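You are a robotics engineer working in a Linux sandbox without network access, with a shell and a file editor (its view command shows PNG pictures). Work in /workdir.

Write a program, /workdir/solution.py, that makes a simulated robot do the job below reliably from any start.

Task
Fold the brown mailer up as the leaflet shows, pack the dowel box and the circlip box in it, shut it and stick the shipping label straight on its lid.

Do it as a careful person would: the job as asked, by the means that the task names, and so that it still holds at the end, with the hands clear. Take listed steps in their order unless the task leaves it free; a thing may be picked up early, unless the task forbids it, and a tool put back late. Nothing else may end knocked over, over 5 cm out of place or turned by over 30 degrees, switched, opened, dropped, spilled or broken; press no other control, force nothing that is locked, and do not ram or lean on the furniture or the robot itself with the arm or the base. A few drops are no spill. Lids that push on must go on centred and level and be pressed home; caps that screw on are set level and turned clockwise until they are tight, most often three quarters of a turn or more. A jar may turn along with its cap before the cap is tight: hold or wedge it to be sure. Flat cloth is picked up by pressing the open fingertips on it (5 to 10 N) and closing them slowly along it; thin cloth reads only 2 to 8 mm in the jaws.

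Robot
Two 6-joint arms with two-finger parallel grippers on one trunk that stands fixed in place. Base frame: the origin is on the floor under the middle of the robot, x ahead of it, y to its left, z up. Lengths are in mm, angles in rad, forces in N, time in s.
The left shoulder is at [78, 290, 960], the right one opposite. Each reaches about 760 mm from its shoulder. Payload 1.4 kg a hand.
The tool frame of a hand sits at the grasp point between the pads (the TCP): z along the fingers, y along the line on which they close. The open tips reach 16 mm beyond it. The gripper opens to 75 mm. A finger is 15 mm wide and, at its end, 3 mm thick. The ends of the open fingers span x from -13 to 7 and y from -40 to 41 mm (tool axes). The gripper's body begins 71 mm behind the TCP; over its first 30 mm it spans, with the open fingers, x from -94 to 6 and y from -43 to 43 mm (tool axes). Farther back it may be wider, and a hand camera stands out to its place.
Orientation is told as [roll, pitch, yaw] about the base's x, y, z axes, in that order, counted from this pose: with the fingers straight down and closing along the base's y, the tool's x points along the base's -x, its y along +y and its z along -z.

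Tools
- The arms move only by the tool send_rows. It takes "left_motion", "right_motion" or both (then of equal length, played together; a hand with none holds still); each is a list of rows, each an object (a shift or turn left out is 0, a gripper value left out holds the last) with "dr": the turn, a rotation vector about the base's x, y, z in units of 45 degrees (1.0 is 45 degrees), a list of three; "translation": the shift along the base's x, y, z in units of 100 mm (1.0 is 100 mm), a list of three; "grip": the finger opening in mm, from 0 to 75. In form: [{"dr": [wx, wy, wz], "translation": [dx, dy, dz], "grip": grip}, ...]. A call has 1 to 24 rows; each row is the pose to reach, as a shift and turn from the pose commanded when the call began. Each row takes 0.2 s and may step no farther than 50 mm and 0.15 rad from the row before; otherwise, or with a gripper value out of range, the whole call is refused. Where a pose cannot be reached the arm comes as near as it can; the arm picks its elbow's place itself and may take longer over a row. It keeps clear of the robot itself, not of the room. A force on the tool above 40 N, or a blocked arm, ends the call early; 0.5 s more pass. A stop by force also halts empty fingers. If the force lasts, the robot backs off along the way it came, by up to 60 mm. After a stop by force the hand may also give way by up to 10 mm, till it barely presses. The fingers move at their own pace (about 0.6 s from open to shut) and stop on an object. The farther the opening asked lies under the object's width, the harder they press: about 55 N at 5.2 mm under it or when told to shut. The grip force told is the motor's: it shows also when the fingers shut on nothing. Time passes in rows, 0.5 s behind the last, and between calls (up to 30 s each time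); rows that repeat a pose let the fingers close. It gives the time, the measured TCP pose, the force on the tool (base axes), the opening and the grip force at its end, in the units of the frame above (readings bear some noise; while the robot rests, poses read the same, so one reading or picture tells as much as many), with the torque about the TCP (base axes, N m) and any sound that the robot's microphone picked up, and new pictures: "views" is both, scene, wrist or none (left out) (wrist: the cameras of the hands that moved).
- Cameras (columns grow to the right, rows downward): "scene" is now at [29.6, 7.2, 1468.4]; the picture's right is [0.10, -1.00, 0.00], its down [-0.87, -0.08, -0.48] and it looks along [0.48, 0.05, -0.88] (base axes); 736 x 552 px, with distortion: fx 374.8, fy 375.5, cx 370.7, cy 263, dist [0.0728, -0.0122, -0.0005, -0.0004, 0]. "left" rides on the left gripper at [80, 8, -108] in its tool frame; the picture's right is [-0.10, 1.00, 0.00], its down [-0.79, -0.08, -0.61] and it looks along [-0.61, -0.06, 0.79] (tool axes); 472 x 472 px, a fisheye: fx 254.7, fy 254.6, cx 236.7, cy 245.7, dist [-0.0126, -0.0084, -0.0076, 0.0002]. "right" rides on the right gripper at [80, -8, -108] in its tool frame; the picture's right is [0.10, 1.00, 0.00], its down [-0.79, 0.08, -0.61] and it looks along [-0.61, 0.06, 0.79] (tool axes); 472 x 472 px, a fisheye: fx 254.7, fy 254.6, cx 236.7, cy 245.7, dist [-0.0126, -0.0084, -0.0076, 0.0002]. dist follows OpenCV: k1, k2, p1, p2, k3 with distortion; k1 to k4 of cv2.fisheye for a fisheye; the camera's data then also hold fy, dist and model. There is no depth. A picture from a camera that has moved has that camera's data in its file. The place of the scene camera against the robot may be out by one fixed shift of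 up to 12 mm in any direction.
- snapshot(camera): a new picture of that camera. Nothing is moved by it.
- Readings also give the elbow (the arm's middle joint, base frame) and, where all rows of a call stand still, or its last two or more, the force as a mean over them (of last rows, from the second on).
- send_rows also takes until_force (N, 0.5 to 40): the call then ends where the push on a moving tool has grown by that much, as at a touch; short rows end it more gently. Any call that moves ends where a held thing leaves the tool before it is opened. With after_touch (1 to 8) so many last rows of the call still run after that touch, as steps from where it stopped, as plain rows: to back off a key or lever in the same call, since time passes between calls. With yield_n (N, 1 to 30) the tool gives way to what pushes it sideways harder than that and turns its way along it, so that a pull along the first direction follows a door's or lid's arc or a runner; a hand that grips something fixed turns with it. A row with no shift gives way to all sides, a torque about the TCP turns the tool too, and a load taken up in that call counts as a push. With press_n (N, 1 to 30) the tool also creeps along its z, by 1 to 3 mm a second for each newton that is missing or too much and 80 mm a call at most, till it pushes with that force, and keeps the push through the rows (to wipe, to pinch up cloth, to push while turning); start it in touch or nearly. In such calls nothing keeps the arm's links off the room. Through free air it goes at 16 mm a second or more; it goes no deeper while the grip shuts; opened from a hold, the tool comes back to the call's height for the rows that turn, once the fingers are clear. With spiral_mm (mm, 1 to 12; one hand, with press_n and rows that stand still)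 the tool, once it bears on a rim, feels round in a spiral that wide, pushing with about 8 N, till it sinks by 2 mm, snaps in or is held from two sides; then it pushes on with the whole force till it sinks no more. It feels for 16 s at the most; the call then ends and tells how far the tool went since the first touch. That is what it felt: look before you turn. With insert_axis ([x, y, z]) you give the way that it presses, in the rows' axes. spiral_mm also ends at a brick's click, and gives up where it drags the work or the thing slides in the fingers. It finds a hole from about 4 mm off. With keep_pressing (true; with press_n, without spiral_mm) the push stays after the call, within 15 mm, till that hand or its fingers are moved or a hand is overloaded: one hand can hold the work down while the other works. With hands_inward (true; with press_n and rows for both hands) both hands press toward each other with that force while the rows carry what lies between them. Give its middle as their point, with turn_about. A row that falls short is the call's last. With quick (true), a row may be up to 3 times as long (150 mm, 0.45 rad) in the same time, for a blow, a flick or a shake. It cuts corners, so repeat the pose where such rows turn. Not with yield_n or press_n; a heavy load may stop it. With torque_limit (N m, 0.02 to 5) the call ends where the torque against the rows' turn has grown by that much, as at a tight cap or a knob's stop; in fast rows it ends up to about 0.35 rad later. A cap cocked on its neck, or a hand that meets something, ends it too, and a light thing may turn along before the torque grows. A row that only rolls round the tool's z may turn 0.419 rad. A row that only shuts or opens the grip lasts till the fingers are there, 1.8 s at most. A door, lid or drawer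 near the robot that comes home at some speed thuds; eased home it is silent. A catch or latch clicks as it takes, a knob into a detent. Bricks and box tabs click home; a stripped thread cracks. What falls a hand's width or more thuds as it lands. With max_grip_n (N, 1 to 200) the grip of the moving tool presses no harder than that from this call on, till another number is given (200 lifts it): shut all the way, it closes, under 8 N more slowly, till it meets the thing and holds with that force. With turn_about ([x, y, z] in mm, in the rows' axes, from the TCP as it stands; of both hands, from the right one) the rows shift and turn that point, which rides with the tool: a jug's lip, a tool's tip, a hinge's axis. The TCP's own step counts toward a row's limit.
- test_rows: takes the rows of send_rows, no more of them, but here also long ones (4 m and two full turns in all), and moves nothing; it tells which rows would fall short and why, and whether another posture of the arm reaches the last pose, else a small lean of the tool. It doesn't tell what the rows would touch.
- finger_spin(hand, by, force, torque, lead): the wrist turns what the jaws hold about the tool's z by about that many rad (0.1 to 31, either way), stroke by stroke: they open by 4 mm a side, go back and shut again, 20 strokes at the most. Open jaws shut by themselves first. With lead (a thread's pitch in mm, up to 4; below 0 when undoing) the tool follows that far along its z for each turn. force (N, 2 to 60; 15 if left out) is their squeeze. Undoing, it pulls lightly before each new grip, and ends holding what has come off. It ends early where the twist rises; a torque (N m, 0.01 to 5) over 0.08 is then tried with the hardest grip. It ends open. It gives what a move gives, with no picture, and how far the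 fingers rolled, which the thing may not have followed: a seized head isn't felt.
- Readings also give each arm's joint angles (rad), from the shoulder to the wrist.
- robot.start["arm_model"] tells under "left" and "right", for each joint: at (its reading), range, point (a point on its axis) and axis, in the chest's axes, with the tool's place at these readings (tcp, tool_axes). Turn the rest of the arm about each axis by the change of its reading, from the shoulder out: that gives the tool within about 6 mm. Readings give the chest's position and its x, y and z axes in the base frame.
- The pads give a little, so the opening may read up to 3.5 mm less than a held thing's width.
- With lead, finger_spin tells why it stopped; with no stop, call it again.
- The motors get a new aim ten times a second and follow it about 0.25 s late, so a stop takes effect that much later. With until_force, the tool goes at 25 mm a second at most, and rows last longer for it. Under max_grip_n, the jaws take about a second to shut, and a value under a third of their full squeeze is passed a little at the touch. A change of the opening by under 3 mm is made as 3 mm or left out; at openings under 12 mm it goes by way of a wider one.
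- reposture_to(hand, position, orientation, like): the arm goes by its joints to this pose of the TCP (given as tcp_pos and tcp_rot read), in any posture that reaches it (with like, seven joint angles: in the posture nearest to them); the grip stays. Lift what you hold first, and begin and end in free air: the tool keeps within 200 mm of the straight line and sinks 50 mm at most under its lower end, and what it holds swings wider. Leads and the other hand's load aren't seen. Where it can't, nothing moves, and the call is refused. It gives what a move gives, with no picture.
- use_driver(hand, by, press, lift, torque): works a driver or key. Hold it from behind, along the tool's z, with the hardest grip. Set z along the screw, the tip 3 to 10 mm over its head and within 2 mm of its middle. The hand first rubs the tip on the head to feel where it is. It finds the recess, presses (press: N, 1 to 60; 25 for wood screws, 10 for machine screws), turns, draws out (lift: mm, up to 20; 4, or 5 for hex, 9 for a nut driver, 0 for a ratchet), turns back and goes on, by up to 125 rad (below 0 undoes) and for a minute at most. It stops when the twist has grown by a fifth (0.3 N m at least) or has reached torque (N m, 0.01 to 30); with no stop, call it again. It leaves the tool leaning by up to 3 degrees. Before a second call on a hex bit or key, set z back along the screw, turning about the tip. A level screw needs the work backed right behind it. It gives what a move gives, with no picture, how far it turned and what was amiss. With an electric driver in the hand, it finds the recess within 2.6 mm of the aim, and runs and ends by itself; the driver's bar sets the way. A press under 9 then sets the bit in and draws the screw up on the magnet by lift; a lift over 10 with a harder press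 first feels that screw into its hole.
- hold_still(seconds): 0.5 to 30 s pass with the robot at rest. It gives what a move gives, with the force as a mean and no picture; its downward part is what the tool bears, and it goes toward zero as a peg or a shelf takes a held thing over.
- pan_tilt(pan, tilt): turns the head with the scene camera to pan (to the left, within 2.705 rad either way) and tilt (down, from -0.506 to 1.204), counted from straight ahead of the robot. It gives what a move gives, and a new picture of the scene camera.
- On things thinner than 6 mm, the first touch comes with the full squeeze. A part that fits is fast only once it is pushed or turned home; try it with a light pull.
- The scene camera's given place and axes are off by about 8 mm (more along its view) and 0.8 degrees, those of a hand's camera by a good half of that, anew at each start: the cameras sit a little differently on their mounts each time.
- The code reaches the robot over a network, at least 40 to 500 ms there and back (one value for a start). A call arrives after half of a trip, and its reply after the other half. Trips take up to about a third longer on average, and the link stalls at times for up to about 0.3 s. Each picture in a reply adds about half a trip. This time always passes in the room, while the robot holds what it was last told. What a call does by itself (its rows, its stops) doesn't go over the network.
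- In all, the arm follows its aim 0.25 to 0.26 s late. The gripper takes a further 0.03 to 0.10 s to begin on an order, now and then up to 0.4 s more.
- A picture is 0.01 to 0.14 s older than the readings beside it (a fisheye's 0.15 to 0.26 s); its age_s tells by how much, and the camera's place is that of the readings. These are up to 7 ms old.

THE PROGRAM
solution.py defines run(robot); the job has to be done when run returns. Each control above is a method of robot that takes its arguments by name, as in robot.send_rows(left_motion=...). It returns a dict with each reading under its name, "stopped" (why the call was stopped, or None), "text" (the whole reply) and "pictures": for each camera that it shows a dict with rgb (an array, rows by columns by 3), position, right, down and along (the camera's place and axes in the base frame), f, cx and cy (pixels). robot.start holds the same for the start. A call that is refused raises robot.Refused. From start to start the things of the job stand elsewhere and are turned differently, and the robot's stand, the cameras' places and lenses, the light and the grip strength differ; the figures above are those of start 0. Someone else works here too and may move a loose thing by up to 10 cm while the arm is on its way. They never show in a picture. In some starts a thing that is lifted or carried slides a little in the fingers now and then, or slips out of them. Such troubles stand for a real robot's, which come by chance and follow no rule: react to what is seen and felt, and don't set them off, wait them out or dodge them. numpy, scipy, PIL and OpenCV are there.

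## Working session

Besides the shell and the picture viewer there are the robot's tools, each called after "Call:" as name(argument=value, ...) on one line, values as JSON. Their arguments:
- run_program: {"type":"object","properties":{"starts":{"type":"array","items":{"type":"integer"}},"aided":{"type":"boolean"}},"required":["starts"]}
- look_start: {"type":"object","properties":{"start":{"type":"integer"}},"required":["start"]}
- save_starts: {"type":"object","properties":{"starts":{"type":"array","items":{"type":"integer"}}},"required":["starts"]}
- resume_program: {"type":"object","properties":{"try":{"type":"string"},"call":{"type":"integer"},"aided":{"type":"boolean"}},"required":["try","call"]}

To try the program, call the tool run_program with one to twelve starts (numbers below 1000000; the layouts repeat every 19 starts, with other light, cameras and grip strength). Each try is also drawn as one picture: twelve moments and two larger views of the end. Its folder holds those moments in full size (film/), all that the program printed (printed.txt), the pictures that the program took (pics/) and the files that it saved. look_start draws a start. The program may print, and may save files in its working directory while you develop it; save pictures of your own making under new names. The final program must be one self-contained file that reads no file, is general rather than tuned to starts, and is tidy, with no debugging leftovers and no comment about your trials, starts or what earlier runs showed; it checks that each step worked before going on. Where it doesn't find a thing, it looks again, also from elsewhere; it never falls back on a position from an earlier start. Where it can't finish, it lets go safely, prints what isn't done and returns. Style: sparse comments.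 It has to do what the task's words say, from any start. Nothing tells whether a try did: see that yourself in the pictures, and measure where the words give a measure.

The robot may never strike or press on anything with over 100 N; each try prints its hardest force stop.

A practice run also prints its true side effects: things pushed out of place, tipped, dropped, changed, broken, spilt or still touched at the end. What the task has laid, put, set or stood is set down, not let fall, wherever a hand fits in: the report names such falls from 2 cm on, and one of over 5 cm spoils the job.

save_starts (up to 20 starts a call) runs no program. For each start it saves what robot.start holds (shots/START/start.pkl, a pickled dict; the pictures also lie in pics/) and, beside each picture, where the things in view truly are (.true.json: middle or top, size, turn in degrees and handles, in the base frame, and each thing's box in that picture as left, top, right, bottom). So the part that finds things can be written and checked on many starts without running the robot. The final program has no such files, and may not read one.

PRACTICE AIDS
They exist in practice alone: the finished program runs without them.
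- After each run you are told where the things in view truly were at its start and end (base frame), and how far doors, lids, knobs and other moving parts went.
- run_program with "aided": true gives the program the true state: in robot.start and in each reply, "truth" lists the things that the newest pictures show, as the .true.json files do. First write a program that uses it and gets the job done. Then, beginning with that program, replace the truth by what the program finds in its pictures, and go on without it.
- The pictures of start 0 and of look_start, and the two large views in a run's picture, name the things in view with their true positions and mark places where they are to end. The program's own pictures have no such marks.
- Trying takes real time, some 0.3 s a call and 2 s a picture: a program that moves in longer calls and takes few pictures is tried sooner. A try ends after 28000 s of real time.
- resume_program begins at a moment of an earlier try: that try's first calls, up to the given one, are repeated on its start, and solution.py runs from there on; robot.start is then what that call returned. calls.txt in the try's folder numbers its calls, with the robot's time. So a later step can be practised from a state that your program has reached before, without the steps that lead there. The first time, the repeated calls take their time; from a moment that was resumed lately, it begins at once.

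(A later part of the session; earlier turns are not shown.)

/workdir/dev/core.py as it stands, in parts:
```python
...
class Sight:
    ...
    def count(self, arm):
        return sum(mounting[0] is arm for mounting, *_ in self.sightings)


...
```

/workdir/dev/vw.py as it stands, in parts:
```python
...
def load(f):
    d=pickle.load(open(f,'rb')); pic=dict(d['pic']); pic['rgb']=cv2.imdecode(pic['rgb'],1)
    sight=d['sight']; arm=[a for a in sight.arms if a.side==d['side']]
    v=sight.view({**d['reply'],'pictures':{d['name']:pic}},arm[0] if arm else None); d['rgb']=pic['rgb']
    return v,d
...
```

```bash
cd /workdir; cat > dev/foot.py <<'EOF'
import sys,pickle,numpy as np
def short(n): return ''.join(w[0] for w in n.split()[2:]) if n.count(' ')>2 else 'lid'
def stream(f):
    with open(f,'rb') as h:
        while True:
            try: yield pickle.load(h)
            except EOFError: return
for run in sys.argv[1:]:
  print(run); last={}
  for n,c,r in stream(f'/workdir/runs/{run}/replies.pkl'):
    if c in('send_rows','hold_still'):
        A={short(t['name']):t['now'] for t in r.get('truth',[]) if 'now' in t}
        for s,h in(('r','right'),('l','left')):
            if all(s+k in A for k in('ow','wt','iw')):
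                a=np.radians(np.cumsum([A[s+k] for k in('ow','wt','iw')])); L=np.array([61.5,6.5,62.5])
                x,z=88+L@np.cos(a),1.5+L@np.sin(a)
                if x>72 and z<6 and x<90 and (abs(x-last.get(s,(0,0))[0])>.05 or abs(z-last.get(s,(0,0))[1])>.05):
                    last[s]=x,z
                    print(' ',n,s,'ow %.1f wt %.1f iw %.1f foot %.2f %.2f'%(A[s+'ow'],A[s+'wt'],A[s+'iw'],x,z),'gap',r[h+'_finger_gap'],'F',r[h+'_grip_force'],'fz',r[h+'_force'][2],' '.join(f'{k}={A[k]}' for k in('fw','bw') if k in A),'CLICK' if 'click' in r['text'] else '')
EOF
python dev/foot.py 088_start16 088_start9 088_start7 | head -75
```

```text
088_start16
  158 l ow 90.4 wt 68.6 iw 111.4 foot 81.94 2.83 gap 8.7 F 25.2 fz 5.8 fw=88.4 bw=91.3 
  159 l ow 90.4 wt 68.7 iw 109.8 foot 80.30 2.83 gap 12.2 F 9.0 fz 3.6 fw=88.4 bw=91.3 
  160 l ow 90.4 wt 79.5 iw 100.8 foot 81.93 1.64 gap 11.3 F 42.0 fz 18.3 bw=91.3 CLICK
  161 l ow 89.6 wt 79.3 iw 99.9 foot 80.74 1.76 gap 26.7 F 0.1 fz -0.9 fw=88.4 
  189 r ow 90.4 wt 68.5 iw 111.5 foot 81.94 2.84 gap 8.7 F 51.0 fz 7.4 fw=91.3 
  190 r ow 90.4 wt 69.1 iw 105.9 foot 76.47 2.98 gap 14.2 F 14.7 fz 4.1 fw=91.3 bw=91.0 
  191 r ow 90.4 wt 68.7 iw 109.8 foot 80.30 2.83 gap 13.6 F 7.4 fz 9.9 fw=91.3 bw=91.0 
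  200 r ow 90.4 wt 64.5 iw 115.3 foot 81.90 3.26 gap 8.4 F 51.5 fz 5.4 fw=91.3 
  201 r ow 90.4 wt 68.6 iw 107.4 foot 77.58 2.95 gap 14.2 F 7.8 fz 2.2 fw=91.3 bw=90.9 
  202 r ow 90.4 wt 68.7 iw 109.1 foot 79.54 2.85 gap 13.6 F 5.7 fz 8.6 fw=91.3 bw=90.9 
  206 r ow 89.9 wt 69.3 iw 107.3 foot 78.22 2.92 gap 0.0 F 39.1 fz 0.1 fw=91.3 
  207 r ow 89.7 wt 70.1 iw 106.4 foot 78.08 2.88 gap 0.0 F 39.3 fz 10.5 fw=91.3 
  208 r ow 89.7 wt 70.4 iw 106.0 foot 77.96 2.86 gap 0.0 F 39.1 fz 17.3 fw=91.3 
  209 r ow 89.7 wt 69.8 iw 106.5 foot 77.87 2.93 gap 0.0 F 39.9 fz -0.3 fw=91.3 
  217 r ow 90.4 wt 67.2 iw 112.7 foot 81.89 2.98 gap 8.4 F 51.1 fz 3.7 fw=91.3 
  218 r ow 90.4 wt 68.9 iw 106.4 foot 76.80 2.97 gap 14.2 F 8.3 fz 0.8 fw=91.3 bw=90.8 
  219 r ow 90.4 wt 68.7 iw 109.4 foot 79.86 2.84 gap 13.6 F 5.8 fz 8.6 fw=91.3 bw=90.7 
  220 r ow 90.3 wt 68.8 iw 109.2 foot 79.75 2.85 gap 26.7 F 0.1 fz -1.2 fw=91.3 
  223 r ow 90.1 wt 69.1 iw 108.7 foot 79.53 2.85 gap 0.0 F 39.8 fz 0.5 fw=91.3 
  224 r ow 89.9 wt 69.9 iw 107.9 foot 79.50 2.79 gap 0.0 F 39.1 fz 10.5 fw=91.3 
  225 r ow 89.8 wt 70.2 iw 107.5 foot 79.38 2.78 gap 0.0 F 39.3 fz 16.3 fw=91.3 
  226 r ow 89.8 wt 69.8 iw 107.8 foot 79.29 2.83 gap 0.0 F 39.0 fz -1.1 fw=91.3 
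  231 r ow 89.8 wt 69.7 iw 107.5 foot 78.86 2.86 gap 55.4 F 0.0 fz -0.7 fw=91.3 
  232 r ow 89.8 wt 69.7 iw 107.4 foot 78.75 2.87 gap 48.4 F 0.1 fz 1.1 fw=91.3 bw=90.7 
  234 r ow 90.4 wt 62.0 iw 117.7 foot 81.92 3.51 gap 8.4 F 51.1 fz 7.1 fw=91.3 
  235 r ow 90.4 wt 68.7 iw 109.7 foot 80.19 2.83 gap 12.5 F 5.0 fz 3.3 fw=91.3 
  236 r ow 90.4 wt 71.7 iw 108.4 foot 81.93 2.50 gap 12.8 F 5.8 fz 7.5 fw=91.3 bw=90.7 
  237 r ow 90.4 wt 74.3 iw 105.9 foot 81.96 2.22 gap 11.9 F 2.0 fz -0.1 fw=91.3 bw=90.7 
  238 r ow 90.3 wt 74.4 iw 104.7 foot 80.75 2.22 gap 26.7 F 0.1 fz -0.8 fw=91.3 
  239 l ow 89.6 wt 79.4 iw 99.9 foot 80.85 1.75 gap 2.3 F 51.1 fz 15.4 fw=91.3 bw=90.6 
  241 r ow 89.8 wt 74.4 iw 104.7 foot 80.76 2.28 gap 0.0 F 39.3 fz -0.4 fw=91.3 
  242 r ow 89.7 wt 80.6 iw 98.6 foot 80.72 1.61 gap 0.0 F 39.5 fz 10.7 fw=91.3 CLICK
  243 r ow 90.0 wt 87.0 iw 93.5 foot 82.05 0.84 gap 0.0 F 38.8 fz 15.4 fw=91.3 
  244 r ow 89.9 wt 86.7 iw 93.4 foot 81.62 0.89 gap 0.0 F 39.6 fz 0.1 fw=91.3 
  254 r ow 89.6 wt 85.9 iw 93.4 foot 80.75 1.02 gap 0.0 F 39.7 fz -0.1  
  274 l ow 89.6 wt 79.4 iw 99.8 foot 80.74 1.75 gap 28.4 F 0.1 fz -0.1 fw=90.9 bw=90.7 
  319 r ow 89.6 wt 85.8 iw 93.6 foot 80.86 1.03 gap 35.4 F 1.0 fz 3.4 fw=90.5 bw=90.6 
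  323 r ow 89.6 wt 85.7 iw 93.6 foot 80.75 1.04 gap 50.2 F 0.6 fz 1.5 fw=89.3 
088_start9
  159 l ow 90.1 wt 73.6 iw 106.6 foot 81.98 2.33 gap 8.7 F 53.2 fz 9.1 fw=88.0 bw=91.3 
  160 l ow 90.0 wt 69.4 iw 110.7 foot 82.02 2.79 gap 12.1 F 3.6 fz 2.2 fw=88.0 bw=91.4 
  161 l ow 90.0 wt 69.4 iw 110.6 foot 81.92 2.79 gap 12.8 F 7.0 fz 10.0 fw=88.0 bw=91.4 
  170 l ow 90.4 wt 68.4 iw 111.6 foot 81.95 2.85 gap 8.7 F 52.9 fz 5.1 fw=87.8 bw=91.3 
  181 l ow 90.4 wt 71.1 iw 109.0 foot 81.95 2.56 gap 8.7 F 53.3 fz 5.3 fw=88.5 bw=91.3 
  182 l ow 90.3 wt 69.6 iw 110.4 foot 81.90 2.73 gap 12.8 F 1.4 fz -0.3 fw=88.5 bw=91.3 
  183 l ow 90.4 wt 76.0 iw 104.2 foot 81.91 2.03 gap 12.9 F 3.0 fz 5.4 fw=88.5 bw=91.3 
  184 l ow 89.9 wt 77.0 iw 102.2 foot 80.79 1.98 gap 12.6 F 0.3 fz -0.4 fw=88.5 bw=91.1 
  189 l ow 89.7 wt 81.2 iw 98.0 foot 80.70 1.54 gap 0.0 F 36.4 fz 8.9 fw=88.5 CLICK
  190 l ow 90.4 wt 90.9 iw 89.5 foot 81.94 0.36 gap 0.0 F 36.2 fz 16.1 fw=88.5 
  191 l ow 89.5 wt 89.8 iw 89.6 foot 80.84 0.59 gap 0.0 F 36.1 fz -0.7 fw=88.5 
  199 l ow 89.6 wt 89.7 iw 89.6 foot 80.73 0.59 gap 2.6 F 53.0 fz 14.9 fw=91.3 bw=91.2 
  220 r ow 90.3 wt 69.7 iw 110.4 foot 82.01 2.72 gap 8.5 F 53.3 fz 8.0 fw=91.3 
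  220 l ow 89.6 wt 89.7 iw 89.7 foot 80.84 0.59 gap 2.6 F 53.2 fz 14.5 fw=91.3 
  221 r ow 90.4 wt 69.1 iw 105.9 foot 76.47 2.98 gap 14.3 F 8.4 fz 5.9 fw=91.3 
  222 r ow 90.4 wt 68.8 iw 108.7 foot 79.20 2.85 gap 13.4 F 10.5 fz 16.0 fw=91.3 
  226 r ow 89.8 wt 69.7 iw 107.5 foot 78.86 2.86 gap 0.0 F 40.2 fz -0.8 fw=91.3 
  227 l ow 89.6 wt 89.6 iw 89.7 foot 80.73 0.60 gap 2.6 F 53.3 fz 12.3 fw=91.3 
  228 r ow 89.7 wt 70.4 iw 106.7 foot 78.72 2.81 gap 0.0 F 40.7 fz 16.4 fw=91.3 
  229 r ow 89.7 wt 69.9 iw 107.1 foot 78.63 2.87 gap 0.0 F 40.7 fz 0.0 fw=91.3 
  234 r ow 89.7 wt 69.8 iw 106.7 foot 78.09 2.91 gap 54.7 F 0.0 fz 0.3 fw=91.3 
  235 r ow 89.7 wt 69.8 iw 106.6 foot 77.98 2.92 gap 46.8 F 0.0 fz 0.3 fw=91.3 bw=91.0 
  236 r ow 90.0 wt 69.4 iw 106.9 foot 77.88 2.92 gap 28.7 F 0.0 fz 0.5 fw=91.3 bw=90.9 
  237 r ow 90.4 wt 61.7 iw 117.9 foot 81.83 3.54 gap 8.3 F 53.0 fz 7.0 fw=91.3 
  238 r ow 90.4 wt 68.6 iw 107.4 foot 77.58 2.95 gap 13.9 F 8.6 fz 3.9 fw=91.3 
  239 r ow 90.4 wt 68.8 iw 109.1 foot 79.64 2.83 gap 13.8 F 7.7 fz 13.1 fw=91.3 bw=90.9 
  243 r ow 90.2 wt 69.0 iw 108.6 foot 79.31 2.85 gap 0.0 F 40.9 fz 1.1 fw=91.3 
  244 r ow 90.1 wt 69.6 iw 107.9 foot 79.18 2.81 gap 0.0 F 40.5 fz 11.0 fw=91.3 
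  245 r ow 89.9 wt 70.1 iw 107.5 foot 79.27 2.78 gap 0.0 F 40.6 fz 16.7 fw=91.3 
  246 r ow 89.8 wt 69.8 iw 107.7 foot 79.18 2.83 gap 0.0 F 41.2 fz 0.1 fw=91.3 
  250 l ow 89.6 wt 89.6 iw 89.8 foot 80.84 0.60 gap 2.6 F 53.2 fz 13.6 fw=91.3 bw=90.9 
  251 r ow 89.8 wt 69.7 iw 107.3 foot 78.64 2.87 gap 55.4 F 0.1 fz 0.1 fw=91.3 
  253 r ow 89.9 wt 69.5 iw 107.4 foot 78.53 2.88 gap 29.4 F 0.1 fz -0.1 fw=91.3 bw=90.8 
  254 r ow 90.4 wt 61.3 iw 118.4 foot 81.96 3.58 gap 8.3 F 51.9 fz 7.2 fw=91.3 
  255 r ow 90.4 wt 68.7 iw 109.0 foot 79.43 2.85 gap 13.1 F 4.8 fz 3.7 fw=91.3 
```

```bash
cd /workdir; wc -l src/*.py; cat src/a_geometry.py src/b_arm.py
```

```text
  161 src/a_geometry.py
  128 src/b_arm.py
   63 src/c_mailer.py
  257 src/d_vision.py
   77 src/e_sight.py
  166 src/f_motion.py
  315 src/g_paths.py
  198 src/h_plan.py
  553 src/i_job.py
 1918 total
"""Folds a die-cut mailer, packs two boxes in it, shuts it and labels it.

Lengths are in mm, forces in N and angles in degrees (joint angles in rad).
The mailer's frame lies on the table under the middle of its floor, with X to
its right, Y toward its lid and Z up. Hand paths are written for the right hand
in that frame and mirrored for the left one.
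"""
import re
from contextlib import suppress
from copy import copy
from itertools import permutations, product

import cv2
import numpy as np
from scipy.ndimage import map_coordinates
from scipy.optimize import least_squares, lsq_linear
from scipy.spatial import cKDTree
from scipy.spatial.transform import Rotation

TABLE = 740.0
RIGHT, LEFT = 1, -1
SIDES = (RIGHT, LEFT)
UP = np.array([0, 0, 1.0])


class Unfinished(Exception):
    """A step that could not be completed."""


# ---------------------------------------------------------------- geometry

def vec(*values):
    return np.array(values, float)


def sind(angle):
    return np.sin(np.radians(angle))


def cosd(angle):
    return np.cos(np.radians(angle))


def wrapped(angle, period=360):
    return (angle + period / 2) % period - period / 2


def axis_turn(i, j, angle):
    R = np.zeros(np.shape(angle) + (3, 3))
    R[..., 3 - i - j, 3 - i - j] = 1
    R[..., i, i] = R[..., j, j] = cosd(angle)
    R[..., j, i] = sind(angle)
    R[..., i, j] = -R[..., j, i]
    return R


def rx(angle):
    return axis_turn(1, 2, angle)


def ry(angle):
    return axis_turn(2, 0, angle)


def rz(angle):
    return axis_turn(0, 1, angle)


def rotation(vector):
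    return cv2.Rodrigues(np.array(vector, float))[0]


def rotvec(R):
    return Rotation.from_matrix(R).as_rotvec()


def frame(R=np.eye(3), p=(0, 0, 0)):
    T = np.zeros(np.shape(R)[:-2] + (4, 4))
    T[..., :3, :3] = R
    T[..., :3, 3] = p
    T[..., 3, 3] = 1
    return T


def shift(*p):
    return frame(p=p)


def nudge(error):
    return frame(rotation(error[3:]), error[:3])


def planar(place, z=TABLE):
    """Frame of a place (x, y, yaw), or of an array of places."""
    place = np.asarray(place, float)
    return frame(rz(place[..., 2]), place * [1, 1, 0] + [0, 0, z])


def inverse(T):
    return frame(T[:3, :3].T, -T[:3, :3].T @ T[:3, 3])


def apply(T, points):
    points = np.asarray(points, float)
    if points.ndim == 1:
        return T[..., :3, :3] @ points + T[..., :3, 3]
    return points @ np.swapaxes(T[..., :3, :3], -1, -2) + T[..., None, :3, 3]


def difference(A, B):
    return np.r_[B[:3, 3] - A[:3, 3], rotvec(B[:3, :3] @ A[:3, :3].T)]


def blend(A, B, t):
    d = difference(A, B) * t
    return frame(rotation(d[3:]) @ A[:3, :3], A[:3, 3] + d[:3])


def along_outline(corners, spacing):
    corners = np.array(corners, float)
    return np.vstack([np.linspace(a, b, int(np.linalg.norm(b - a) / spacing) + 1, endpoint=False)
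                      for a, b in zip(corners, np.roll(corners, -1, 0))])


def cuboid(xs, ys, zs):
    return np.array(list(product(xs, ys, zs)), float)


def cylinder(a, b, radius, rings=3):
    axis = vec(*b) - vec(*a)
    u, v = np.linalg.svd(axis[None])[2][1:]
    ring = [radius * (u * cosd(t) + v * sind(t)) for t in range(0, 360, 45)]
    return np.vstack([centre + ring for centre in np.linspace(a, b, rings)])


class Block:
    """A cuboid that stands on a plane; ink names the colour by which it shows."""

    folds = {}

    def __init__(self, place, size, plane=shift(0, 0, TABLE), ink=None):
        self.place, self.size, self.plane, self.ink = vec(*place), vec(*size), plane, ink

    @property
    def frame(self):
        return self.plane @ planar(self.place, 0)

    def changed(self, folds=(), by=(0, 0, 0)):
        return Block(self.place + by, self.size, self.plane, self.ink)

    def distance(self, points):
        out = abs(apply(inverse(self.frame), points) - (0, 0, self.size[2] / 2)) - self.size / 2
        return np.linalg.norm(np.maximum(out, 0), axis=-1) + np.minimum(out.max(-1), 0)

    def outlines(self, layers=2):
        x, y, z = self.size
        corners = cuboid((-x / 2, x / 2), (-y / 2, y / 2), (0, z))
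        faces = ((1, 3, 7, 5), (0, 1, 3, 2), (4, 5, 7, 6), (0, 1, 5, 4), (2, 3, 7, 6))
        return [apply(self.frame, along_outline(corners[list(face)], 4)) for face in faces[:5 if z else 1]]


# ---------------------------------------------------------------- the arms

DOWN = np.diag([-1.0, 1.0, -1.0])
LOWEST = vec(-2.5, -1.515, 0.37, -1.515, -1.515, -2.039)
HIGHEST = vec(2.5, 2.039, 3.034, 1.515, 1.515, 2.039)
STIFFNESS = vec(80, 80, 80, 12, 10, 10)           # N m / rad, of the joints' control
FLEX = vec(1.0, 1.0, 1.5, 13, 13, 13) * 1e-3      # rad / N m, unseen by the motors
MASSES = vec(1.2, 0.85, 0.4, 0.35, 0.55)
WRIST_TO_TCP = vec(44, 0, 166.3)
CHEST_PLATE = Block((0, 0, 0), (320, 760, 16), shift(0, 0, 877))

FINGER = np.array([(7, 0, 16), (-13, 0, 13), (7, 3, 16), (-13, 3, 13), (6, 9, -9), (-33, 5, -9),
                   (6, 18, -30), (-63, 8, -30), (6, 0, -52), (6, 28, -52), (-40, 28, -52),
                   (-94, 0, -50), (-94, 12, -50), (6, 33, -71), (-44, 33, -71), (-94, 33, -71)], float)
HAND = [cuboid((6, -44, -94), (-43, 0, 43), (-71, -85)), cylinder((-44, 0, -85), (-44, 0, -195), 30),
        cuboid((0, 35, 70), (-6, 6), (-114, -126)), cuboid((70, 102), (-20, 20), (-100, -136))]
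WRIST = [cylinder((30, 0, 0), (100, 0, 0), 33), cylinder((60, 0, 0), (60, 0, 74), 30),
         cylinder((0, -38, 74), (0, 38, 74), 36)]
FOREARM = cylinder((0, 0, 45), (245, 0, 60), 42, 6)
UPPER_ARM = cylinder((0, 0, 0), (0, 0, 290), 55, 4)

# Errors of an arm: shift of its base, joint offsets, shift and turn of its camera.
ARM_ERROR = np.repeat([4, 0.015, 0.045, 5, 0.008], 3)


class Arm:
    """Kinematics of one arm, with the errors found by calibration."""

    def __init__(self, side):
        self.side = side
        self.name = 'right' if side == RIGHT else 'left'
        self.base = vec(60, -300 * side, 960)
        self.error = np.zeros(len(ARM_ERROR))

    def joints(self, reply):
        a, s = reply[self.name + '_joint angles'], self.side
        return vec(s * a[0], a[1], a[3], a[4], s * (np.pi / 2 - a[5]), -s * a[6])

    def read_pose(self, reply):
        turn = Rotation.from_euler('xyz', reply[self.name + '_tcp_rot']).as_matrix()
        return frame(turn @ DOWN, reply[self.name + '_tcp_pos'])

    def links(self, q):
        """Frames of the upper arm, forearm, wrist, hand's shaft and tool."""
        a = np.degrees(np.moveaxis(q, -1, 0))
        upper = frame(rz(a[0]), self.base) @ frame(ry(a[1]), (20, 0, 0))
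        fore = upper @ frame(ry(a[2] - 90), (0, 0, 264))
        wrist = fore @ frame(ry(a[3] - 90), (245, 0, 60)) @ shift(0, 0, -74)
        shaft = wrist @ frame(rx(a[4]))
        return upper, fore, wrist, shaft, shaft @ frame(rz(a[5]) @ DOWN) @ shift(*WRIST_TO_TCP)

    def forward(self, q):
        return self.links(q)[-1]

    def axes(self, q):
        upper, fore, wrist, shaft, tool = self.links(q)
        points = [self.base, upper[:3, 3], fore[:3, 3], apply(wrist, (0, 0, 74)), wrist[:3, 3], wrist[:3, 3]]
        return np.array(points), np.array([(0, 0, 1), *[upper[:3, 1]] * 3, wrist[:3, 0], shaft[:3, 2]]), tool

    def jacobian(self, q):
        points, axes, tool = self.axes(q)
        return np.vstack([np.cross(axes, tool[:3, 3] - points).T, axes.T])

    def solve(self, T):
        """Joint angles for a pose or an array of poses; out of reach, the elbow is overstretched."""
        R = T[..., :3, :3]
        w = T[..., :3, 3] - R @ WRIST_TO_TCP - self.base
        swing = np.arctan2(w[..., 1], w[..., 0])
        M = rz(-np.degrees(swing)) @ R @ DOWN
        pitch = np.arctan2(M[..., 0, 2], M[..., 2, 2])
        x = np.hypot(w[..., 0], w[..., 1]) - 20 + 74 * np.sin(pitch)
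        z = w[..., 2] + 74 * np.cos(pitch)
        fore = np.hypot(245, 60)
        stretch = (x * x + z * z - 264 ** 2 - fore ** 2) / (2 * 264 * fore)
        bend = np.arccos(np.clip(stretch, -1, 1)) - 2 * np.clip(stretch - 1, 0, 0.5)
        shoulder = np.arctan2(x, z) - np.arctan2(fore * np.sin(bend), 264 + fore * np.cos(bend))
        elbow = bend + np.arctan2(60, 245)
        return np.stack([swing, shoulder, elbow, pitch + np.pi - shoulder - elbow,
                         np.arcsin(np.clip(-M[..., 1, 2], -1, 1)), np.arctan2(M[..., 1, 0], M[..., 1, 1])], -1)

    def sag(self, q):
        p, axes, tool = self.axes(q)
        centres = np.array([(p[1] + p[2]) / 2, (p[2] + p[3]) / 2, (p[3] + p[4]) / 2, p[4],
                            apply(tool, (-40, 0, -100))])
        levers = np.array([MASSES[max(j - 1, 0):] @ (centres[max(j - 1, 0):] - p[j]) for j in range(6)])
        return FLEX * (np.cross(levers, (0, 0, -9.81e-3)) * axes).sum(1)

    def true_joints(self, q, error=None):
        error = self.error if error is None else error
        return q + error[3:9] + self.sag(q)

    def true_pose(self, q, error=None):
        error = self.error if error is None else error
        return shift(*error[:3]) @ self.forward(self.true_joints(q, error))

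    def joints_for(self, T):
        """Readings at which the tool truly is at T, leaving out the sag."""
        return self.solve(shift(*-self.error[:3]) @ T) - self.error[3:9]

    def nearest(self, T):
        """Readings within the joints' ranges that bring the tool truly nearest to T."""
        wanted = self.joints_for(T)
        wanted = wanted - self.sag(wanted)
        q, weight = np.clip(wanted, LOWEST, HIGHEST), np.repeat([1, 120], 3)
        for _ in range(0 if (q == wanted).all() else 4):
            slopes = np.vstack([weight[:, None] * self.jacobian(q), 15 * np.eye(6)])
            misses = np.r_[weight * difference(self.true_pose(q), T), np.zeros(6)]
            q = q + lsq_linear(slopes, misses, (LOWEST - q, HIGHEST - q), 'bvls').x
        return q

    def command(self, T, force, moment):
        """Pose to command so that the tool truly is at T and exerts that force and moment."""
        q = self.nearest(T)
        lead = self.jacobian(q).T @ np.r_[force, moment] / 1000 / STIFFNESS
        return self.forward(np.clip(q + lead / max(1, abs(lead).max() / 0.225), LOWEST, HIGHEST))

    def solids(self, q, opening):
        """Convex point sets that cover the fingers, hand, wrist, forearm and upper arm."""
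        upper, fore, wrist, _, tool = [shift(*self.error[:3]) @ T for T in self.links(q)]
        finger = FINGER + (0, opening / 2, 0)
        return ([apply(tool, part) for part in (finger, finger * (1, -1, 1), *HAND)]
                + [apply(wrist, part) for part in WRIST] + [apply(fore, FOREARM), apply(upper, UPPER_ARM)])


def joint_room(q):
    return np.degrees(np.minimum(q - LOWEST, HIGHEST - q).min(-1))
```

```bash
cd /workdir; cat src/c_mailer.py src/f_motion.py
```

```text
# ---------------------------------------------------------------- the mailer

def both_halves(half):
    return half + [(-x, y) for x, y in half[::-1] if x]


def cut_out():
    """Panels of the blank: name -> parent, point on the crease, its axis, outline."""
    panels = {
        'floor': (None, (0, 0), (1, 0), both_halves([(88, -54), (88, 54)])),
        'front': ('floor', (0, -54), (-1, 0),
                  both_halves([(0, -104.5), (7, -107.5), (10, -114.5), (85, -114.5), (85, -54)])),
        'back': ('floor', (0, 54), (1, 0), both_halves([(85, 54), (85, 115)])),
        'lid': ('back', (0, 115), (1, 0), both_halves([(78, 115), (78, 219.5)])),
        'tuck': ('lid', (0, 219.5), (1, 0), both_halves([(74, 219.5), (74, 255), (68.5, 267.5), (56, 273)])),
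    }
    ear = [(85, 57.5), (131, 57.5), (135, 61.5), (135, 98), (110, 112.5), (85, 113.5)]
    inner = [(156, 51), (215.5, 48.5), (215.5, 38), (218.5, 37), (218.5, 20), (215.5, 19)]
    flaps = {
        'outer': ('floor', [(88, -55.5), (149.5, -55.5), (149.5, 55.5), (88, 55.5)]),
        'top': ('outer', [(149.5, -51), (156, -51), (156, 51), (149.5, 51)]),
        'inner': ('top', inner + [(x, -y) for x, y in inner[::-1]]),
        'front ear': ('front', [(x, -y) for x, y in ear]),
        'back ear': ('back', ear),
        'wing': ('lid', [(78, 117.5), (90, 120.5), (100, 127), (115, 143), (129.5, 163), (129.5, 195), (78, 214)]),
    }
    for side, (name, (parent, outline)) in product(SIDES, flaps.items()):
        panels[name, side] = (parent if parent in panels else (parent, side), (outline[0][0] * side, 0),
                              (0, -side), [(x * side, y) for x, y in outline])
    return panels


PANELS = cut_out()
CARD = 3.0
RIMS = {name: along_outline([(x, y, 0) for x, y in panel[3]], 4) for name, panel in PANELS.items()}


class Mailer:
    """Where the mailer lies and how far each crease is folded."""

    ink = 'card'

    def __init__(self, place, folds=()):
        self.place = vec(*place)
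        self.folds = {**dict.fromkeys(PANELS, 0.0), **dict(folds)}

    @property
    def frame(self):
        return planar(self.place)

    def changed(self, folds=(), by=(0, 0, 0)):
        return Mailer(self.place + by, {**self.folds, **dict(folds)})

    def outlines(self, layers=2):
        """Outline of each panel in the room, at so many depths in the card."""
        frames, outlines = {None: self.frame}, []
        for name, (parent, point, axis, _) in PANELS.items():
            R, p = rotation(vec(*axis, 0) * np.radians(self.folds[name])), vec(*point, CARD / 2)
            frames[name] = frames[parent] @ frame(R, p - R @ p)
            outlines += [apply(frames[name], RIMS[name] + UP * depth) for depth in np.linspace(0, CARD, layers)]
        return outlines


# ---------------------------------------------------------------- motion

TIP = vec(7, 0, 16)        # the corner of the shut fingertips on the camera's side
TCP = vec(0, 0, 0)


class Way:
    """Puts the tool's point `at` on `point`, with that opening, exerting that force there.

    The hand gets there in rows of at most `pace` mm.
    """

    def __init__(self, point, turn, at=TIP, grip=None, force=(0, 0, 0), pace=30):
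        self.point, self.force, self.grip, self.pace = vec(*point), vec(*force), grip, pace
        self.pose = frame(turn, point) @ shift(*-vec(*at))
        self.moment = np.cross(self.point - self.pose[:3, 3], self.force)

    def but(self, by=(0, 0, 0), **changes):
        at = apply(inverse(self.pose), self.point)
        values = {'grip': self.grip, 'force': self.force, 'pace': self.pace, **changes}
        return Way(self.point + by, self.pose[:3, :3], at, **values)

    def placed(self, T, side=RIGHT):
        """This way in the room, mirrored for the left hand."""
        way, mirror = copy(self), T @ np.diag([side, 1, 1, 1])
        way.pose = mirror @ self.pose @ np.diag([1, side, 1, 1])
        way.point = apply(mirror, self.point)
        way.force, way.moment = mirror[:3, :3] @ self.force, side * mirror[:3, :3] @ self.moment
        return way

    def against(self, other, share):
        """Also bears a share of the other hand's force, of which the table takes the downward part."""
        way, load = copy(self), share * np.maximum(other.force, (-np.inf, -np.inf, 0))
        way.force = self.force - load
        way.moment = self.moment - np.cross(other.point - self.pose[:3, 3], load)
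        return way


def pushing(ways, force):
    """The ways with that force added along their course."""
    course = np.gradient([way.point for way in ways], axis=0)
    return [way.but(force=way.force + force * d / max(np.linalg.norm(d), 0.5)) for way, d in zip(ways, course)]


def passage(arm, start, end, height):
    """Ways from a pose to a way: up to a height, across with the wrist turning as its joints allow, down."""
    a, b = (shift(0, 0, max(height - apply(T, TIP)[2], 0)) @ T for T in (start, end.pose))
    qa, qb = arm.solve(a), arm.solve(b)
    ways = [Way(apply(a, TIP) * (1 - t) + apply(b, TIP) * t, arm.forward(qa * (1 - t) + qb * t)[:3, :3], pace=45)
            for t in np.linspace(0, 1, int(abs(qb - qa).max() / 0.4) + 2)]
    for way in ways[1:]:
        way.grip = end.grip
    return ways + [end]


class Body:
    """Moves the hands along ways, while a hand that holds the work keeps pressing on it."""

    def __init__(self, robot):
        self.robot, self.reply = robot, robot.start
        self.arms = {side: Arm(side) for side in SIDES}
        self.aims = {side: arm.read_pose(self.reply) for side, arm in self.arms.items()}
        self.holds = {}
        self.adrift = set()
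        self.clicks = 0

    def call(self, control, **arguments):
        self.reply = {**self.reply, 'pictures': {}, **getattr(self.robot, control)(**arguments)}
        self.clicks += self.reply['text'].count('click')
        return self.reply

    def reading(self, side, name):
        return np.array(self.reply[f'{self.arms[side].name}_{name}'], float)

    def gap(self, side):
        return float(self.reading(side, 'finger_gap'))

    def pose(self, side):
        return self.arms[side].true_pose(self.arms[side].joints(self.reply))

    def lag(self, side, way):
        """How far the way's point on the tool is from its place."""
        return apply(self.pose(side) @ inverse(way.pose), way.point) - way.point

    def move(self, paths, wait=0, share=0.7):
        """Plays paths of equal length (side -> ways), then stands still for so many rows."""
        leader = next(iter(paths.values()))
        for side, hold in self.holds.items():
            paths = {side: [hold.against(way, share) for way in leader], **paths}
        goals = [{side: (self.arms[side].command(way.pose, way.force, way.moment), way.grip, way.pace)
                  for side, way in zip(paths, ways)} for ways in zip(*paths.values())]
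        goals += goals[-1:] * wait
        slips = 0
        while goals:
            rows = self.rows_to(goals)[:24]
            reply = self.send([row for row, _ in rows])
            stop = reply['stopped']
            if stop and 'left the tool' in reply['text'] and slips < 4:
                slips += 1
                stopped_in = re.search(r'stopped in row (\d+)', reply['text'])
                rows = rows[:int(stopped_in.group(1)) - 1] if stopped_in else []
            elif stop:
                raise Unfinished(f'a hand was stopped: {stop}')
            goals = goals[sum(last for _, last in rows):]

    def rows_to(self, goals):
        """Rows (side -> pose, grip) through the goals, each with whether it ends one."""
        rows, before = [], {side: (self.aims[side], None, 0) for side in goals[0]}
        for goal in goals:
            steps = [(difference(before[side][0], T), pace) for side, (T, _, pace) in goal.items()]
            count = int(max(max(np.linalg.norm(d[:3]) / pace, np.linalg.norm(d[3:]) / 0.14) for d, pace in steps)) + 1
            for t in np.arange(1, count + 1) / count:
                row = {}
                for side, (T, grip, _) in goal.items():
                    start, opening, _ = before[side]
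                    gradual = grip is not None and opening is not None
                    row[side] = blend(start, T, t), opening + (grip - opening) * t if gradual else grip
                rows.append((row, t == 1))
            before = goal
        return rows

    def send(self, rows):
        motions = {}
        for side in rows[0]:
            motion = motions[self.arms[side].name + '_motion'] = []
            for T, grip in (row[side] for row in rows):
                d = difference(self.aims[side], T)
                motion.append({'translation': (d[:3] / 100).tolist(), 'dr': (d[3:] / (np.pi / 4)).tolist(),
                               **({} if grip is None else {'grip': float(np.clip(grip, 0, 75))})})
        reply = self.call('send_rows', **motions)
        for side, arm in self.arms.items():
            short = re.search(arm.name + r' hand out of reach.*', reply['text'])
            if short:
                self.adrift.add(side)
            if reply['stopped'] or short and str(len(rows)) in re.findall(r'\d+', short.group().split('(')[0]):
                self.aims[side] = arm.read_pose(reply)
            elif side in rows[-1]:
                self.aims[side] = rows[-1][side][0]
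        return reply

    def travel(self, ends, height=TABLE + 110):
        """Takes free hands to their ways (side -> way) through the air."""
        paths = {side: passage(self.arms[side], self.pose(side), end, height) for side, end in ends.items()}
        count = max(map(len, paths.values()))
        self.move({side: path[:-1] + path[-2:-1] * (count - len(path)) + path[-1:] for side, path in paths.items()})
        for side in self.adrift & set(ends):
            self.adrift.remove(side)
            T = self.aims[side] = self.arms[side].read_pose(self.reply)
            self.call('reposture_to', hand=self.arms[side].name, position=T[:3, 3].tolist(),
                      orientation=Rotation.from_matrix(T[:3, :3] @ DOWN).as_euler('xyz').tolist())

    def press(self, side, way):
        """Lands on the way's point and presses down with its force; gives the way that does so."""
        part = way.but(force=0.55 * way.force, pace=12)
        self.move({side: [way.but(-2 * UP, force=TCP, pace=5), part]}, wait=1)
        arm = self.arms[side]
        softness = (arm.jacobian(arm.joints(self.reply))[2] ** 2 / STIFFNESS).sum() / 1000
        excess = self.reading(side, 'force')[2] + part.force[2]
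        way = way.but(UP * np.clip(excess * softness, -8, 8), pace=15)
        self.move({side: [way]}, wait=1)
        return way

    def dwell(self, seconds):
        self.call('hold_still', seconds=seconds)
```

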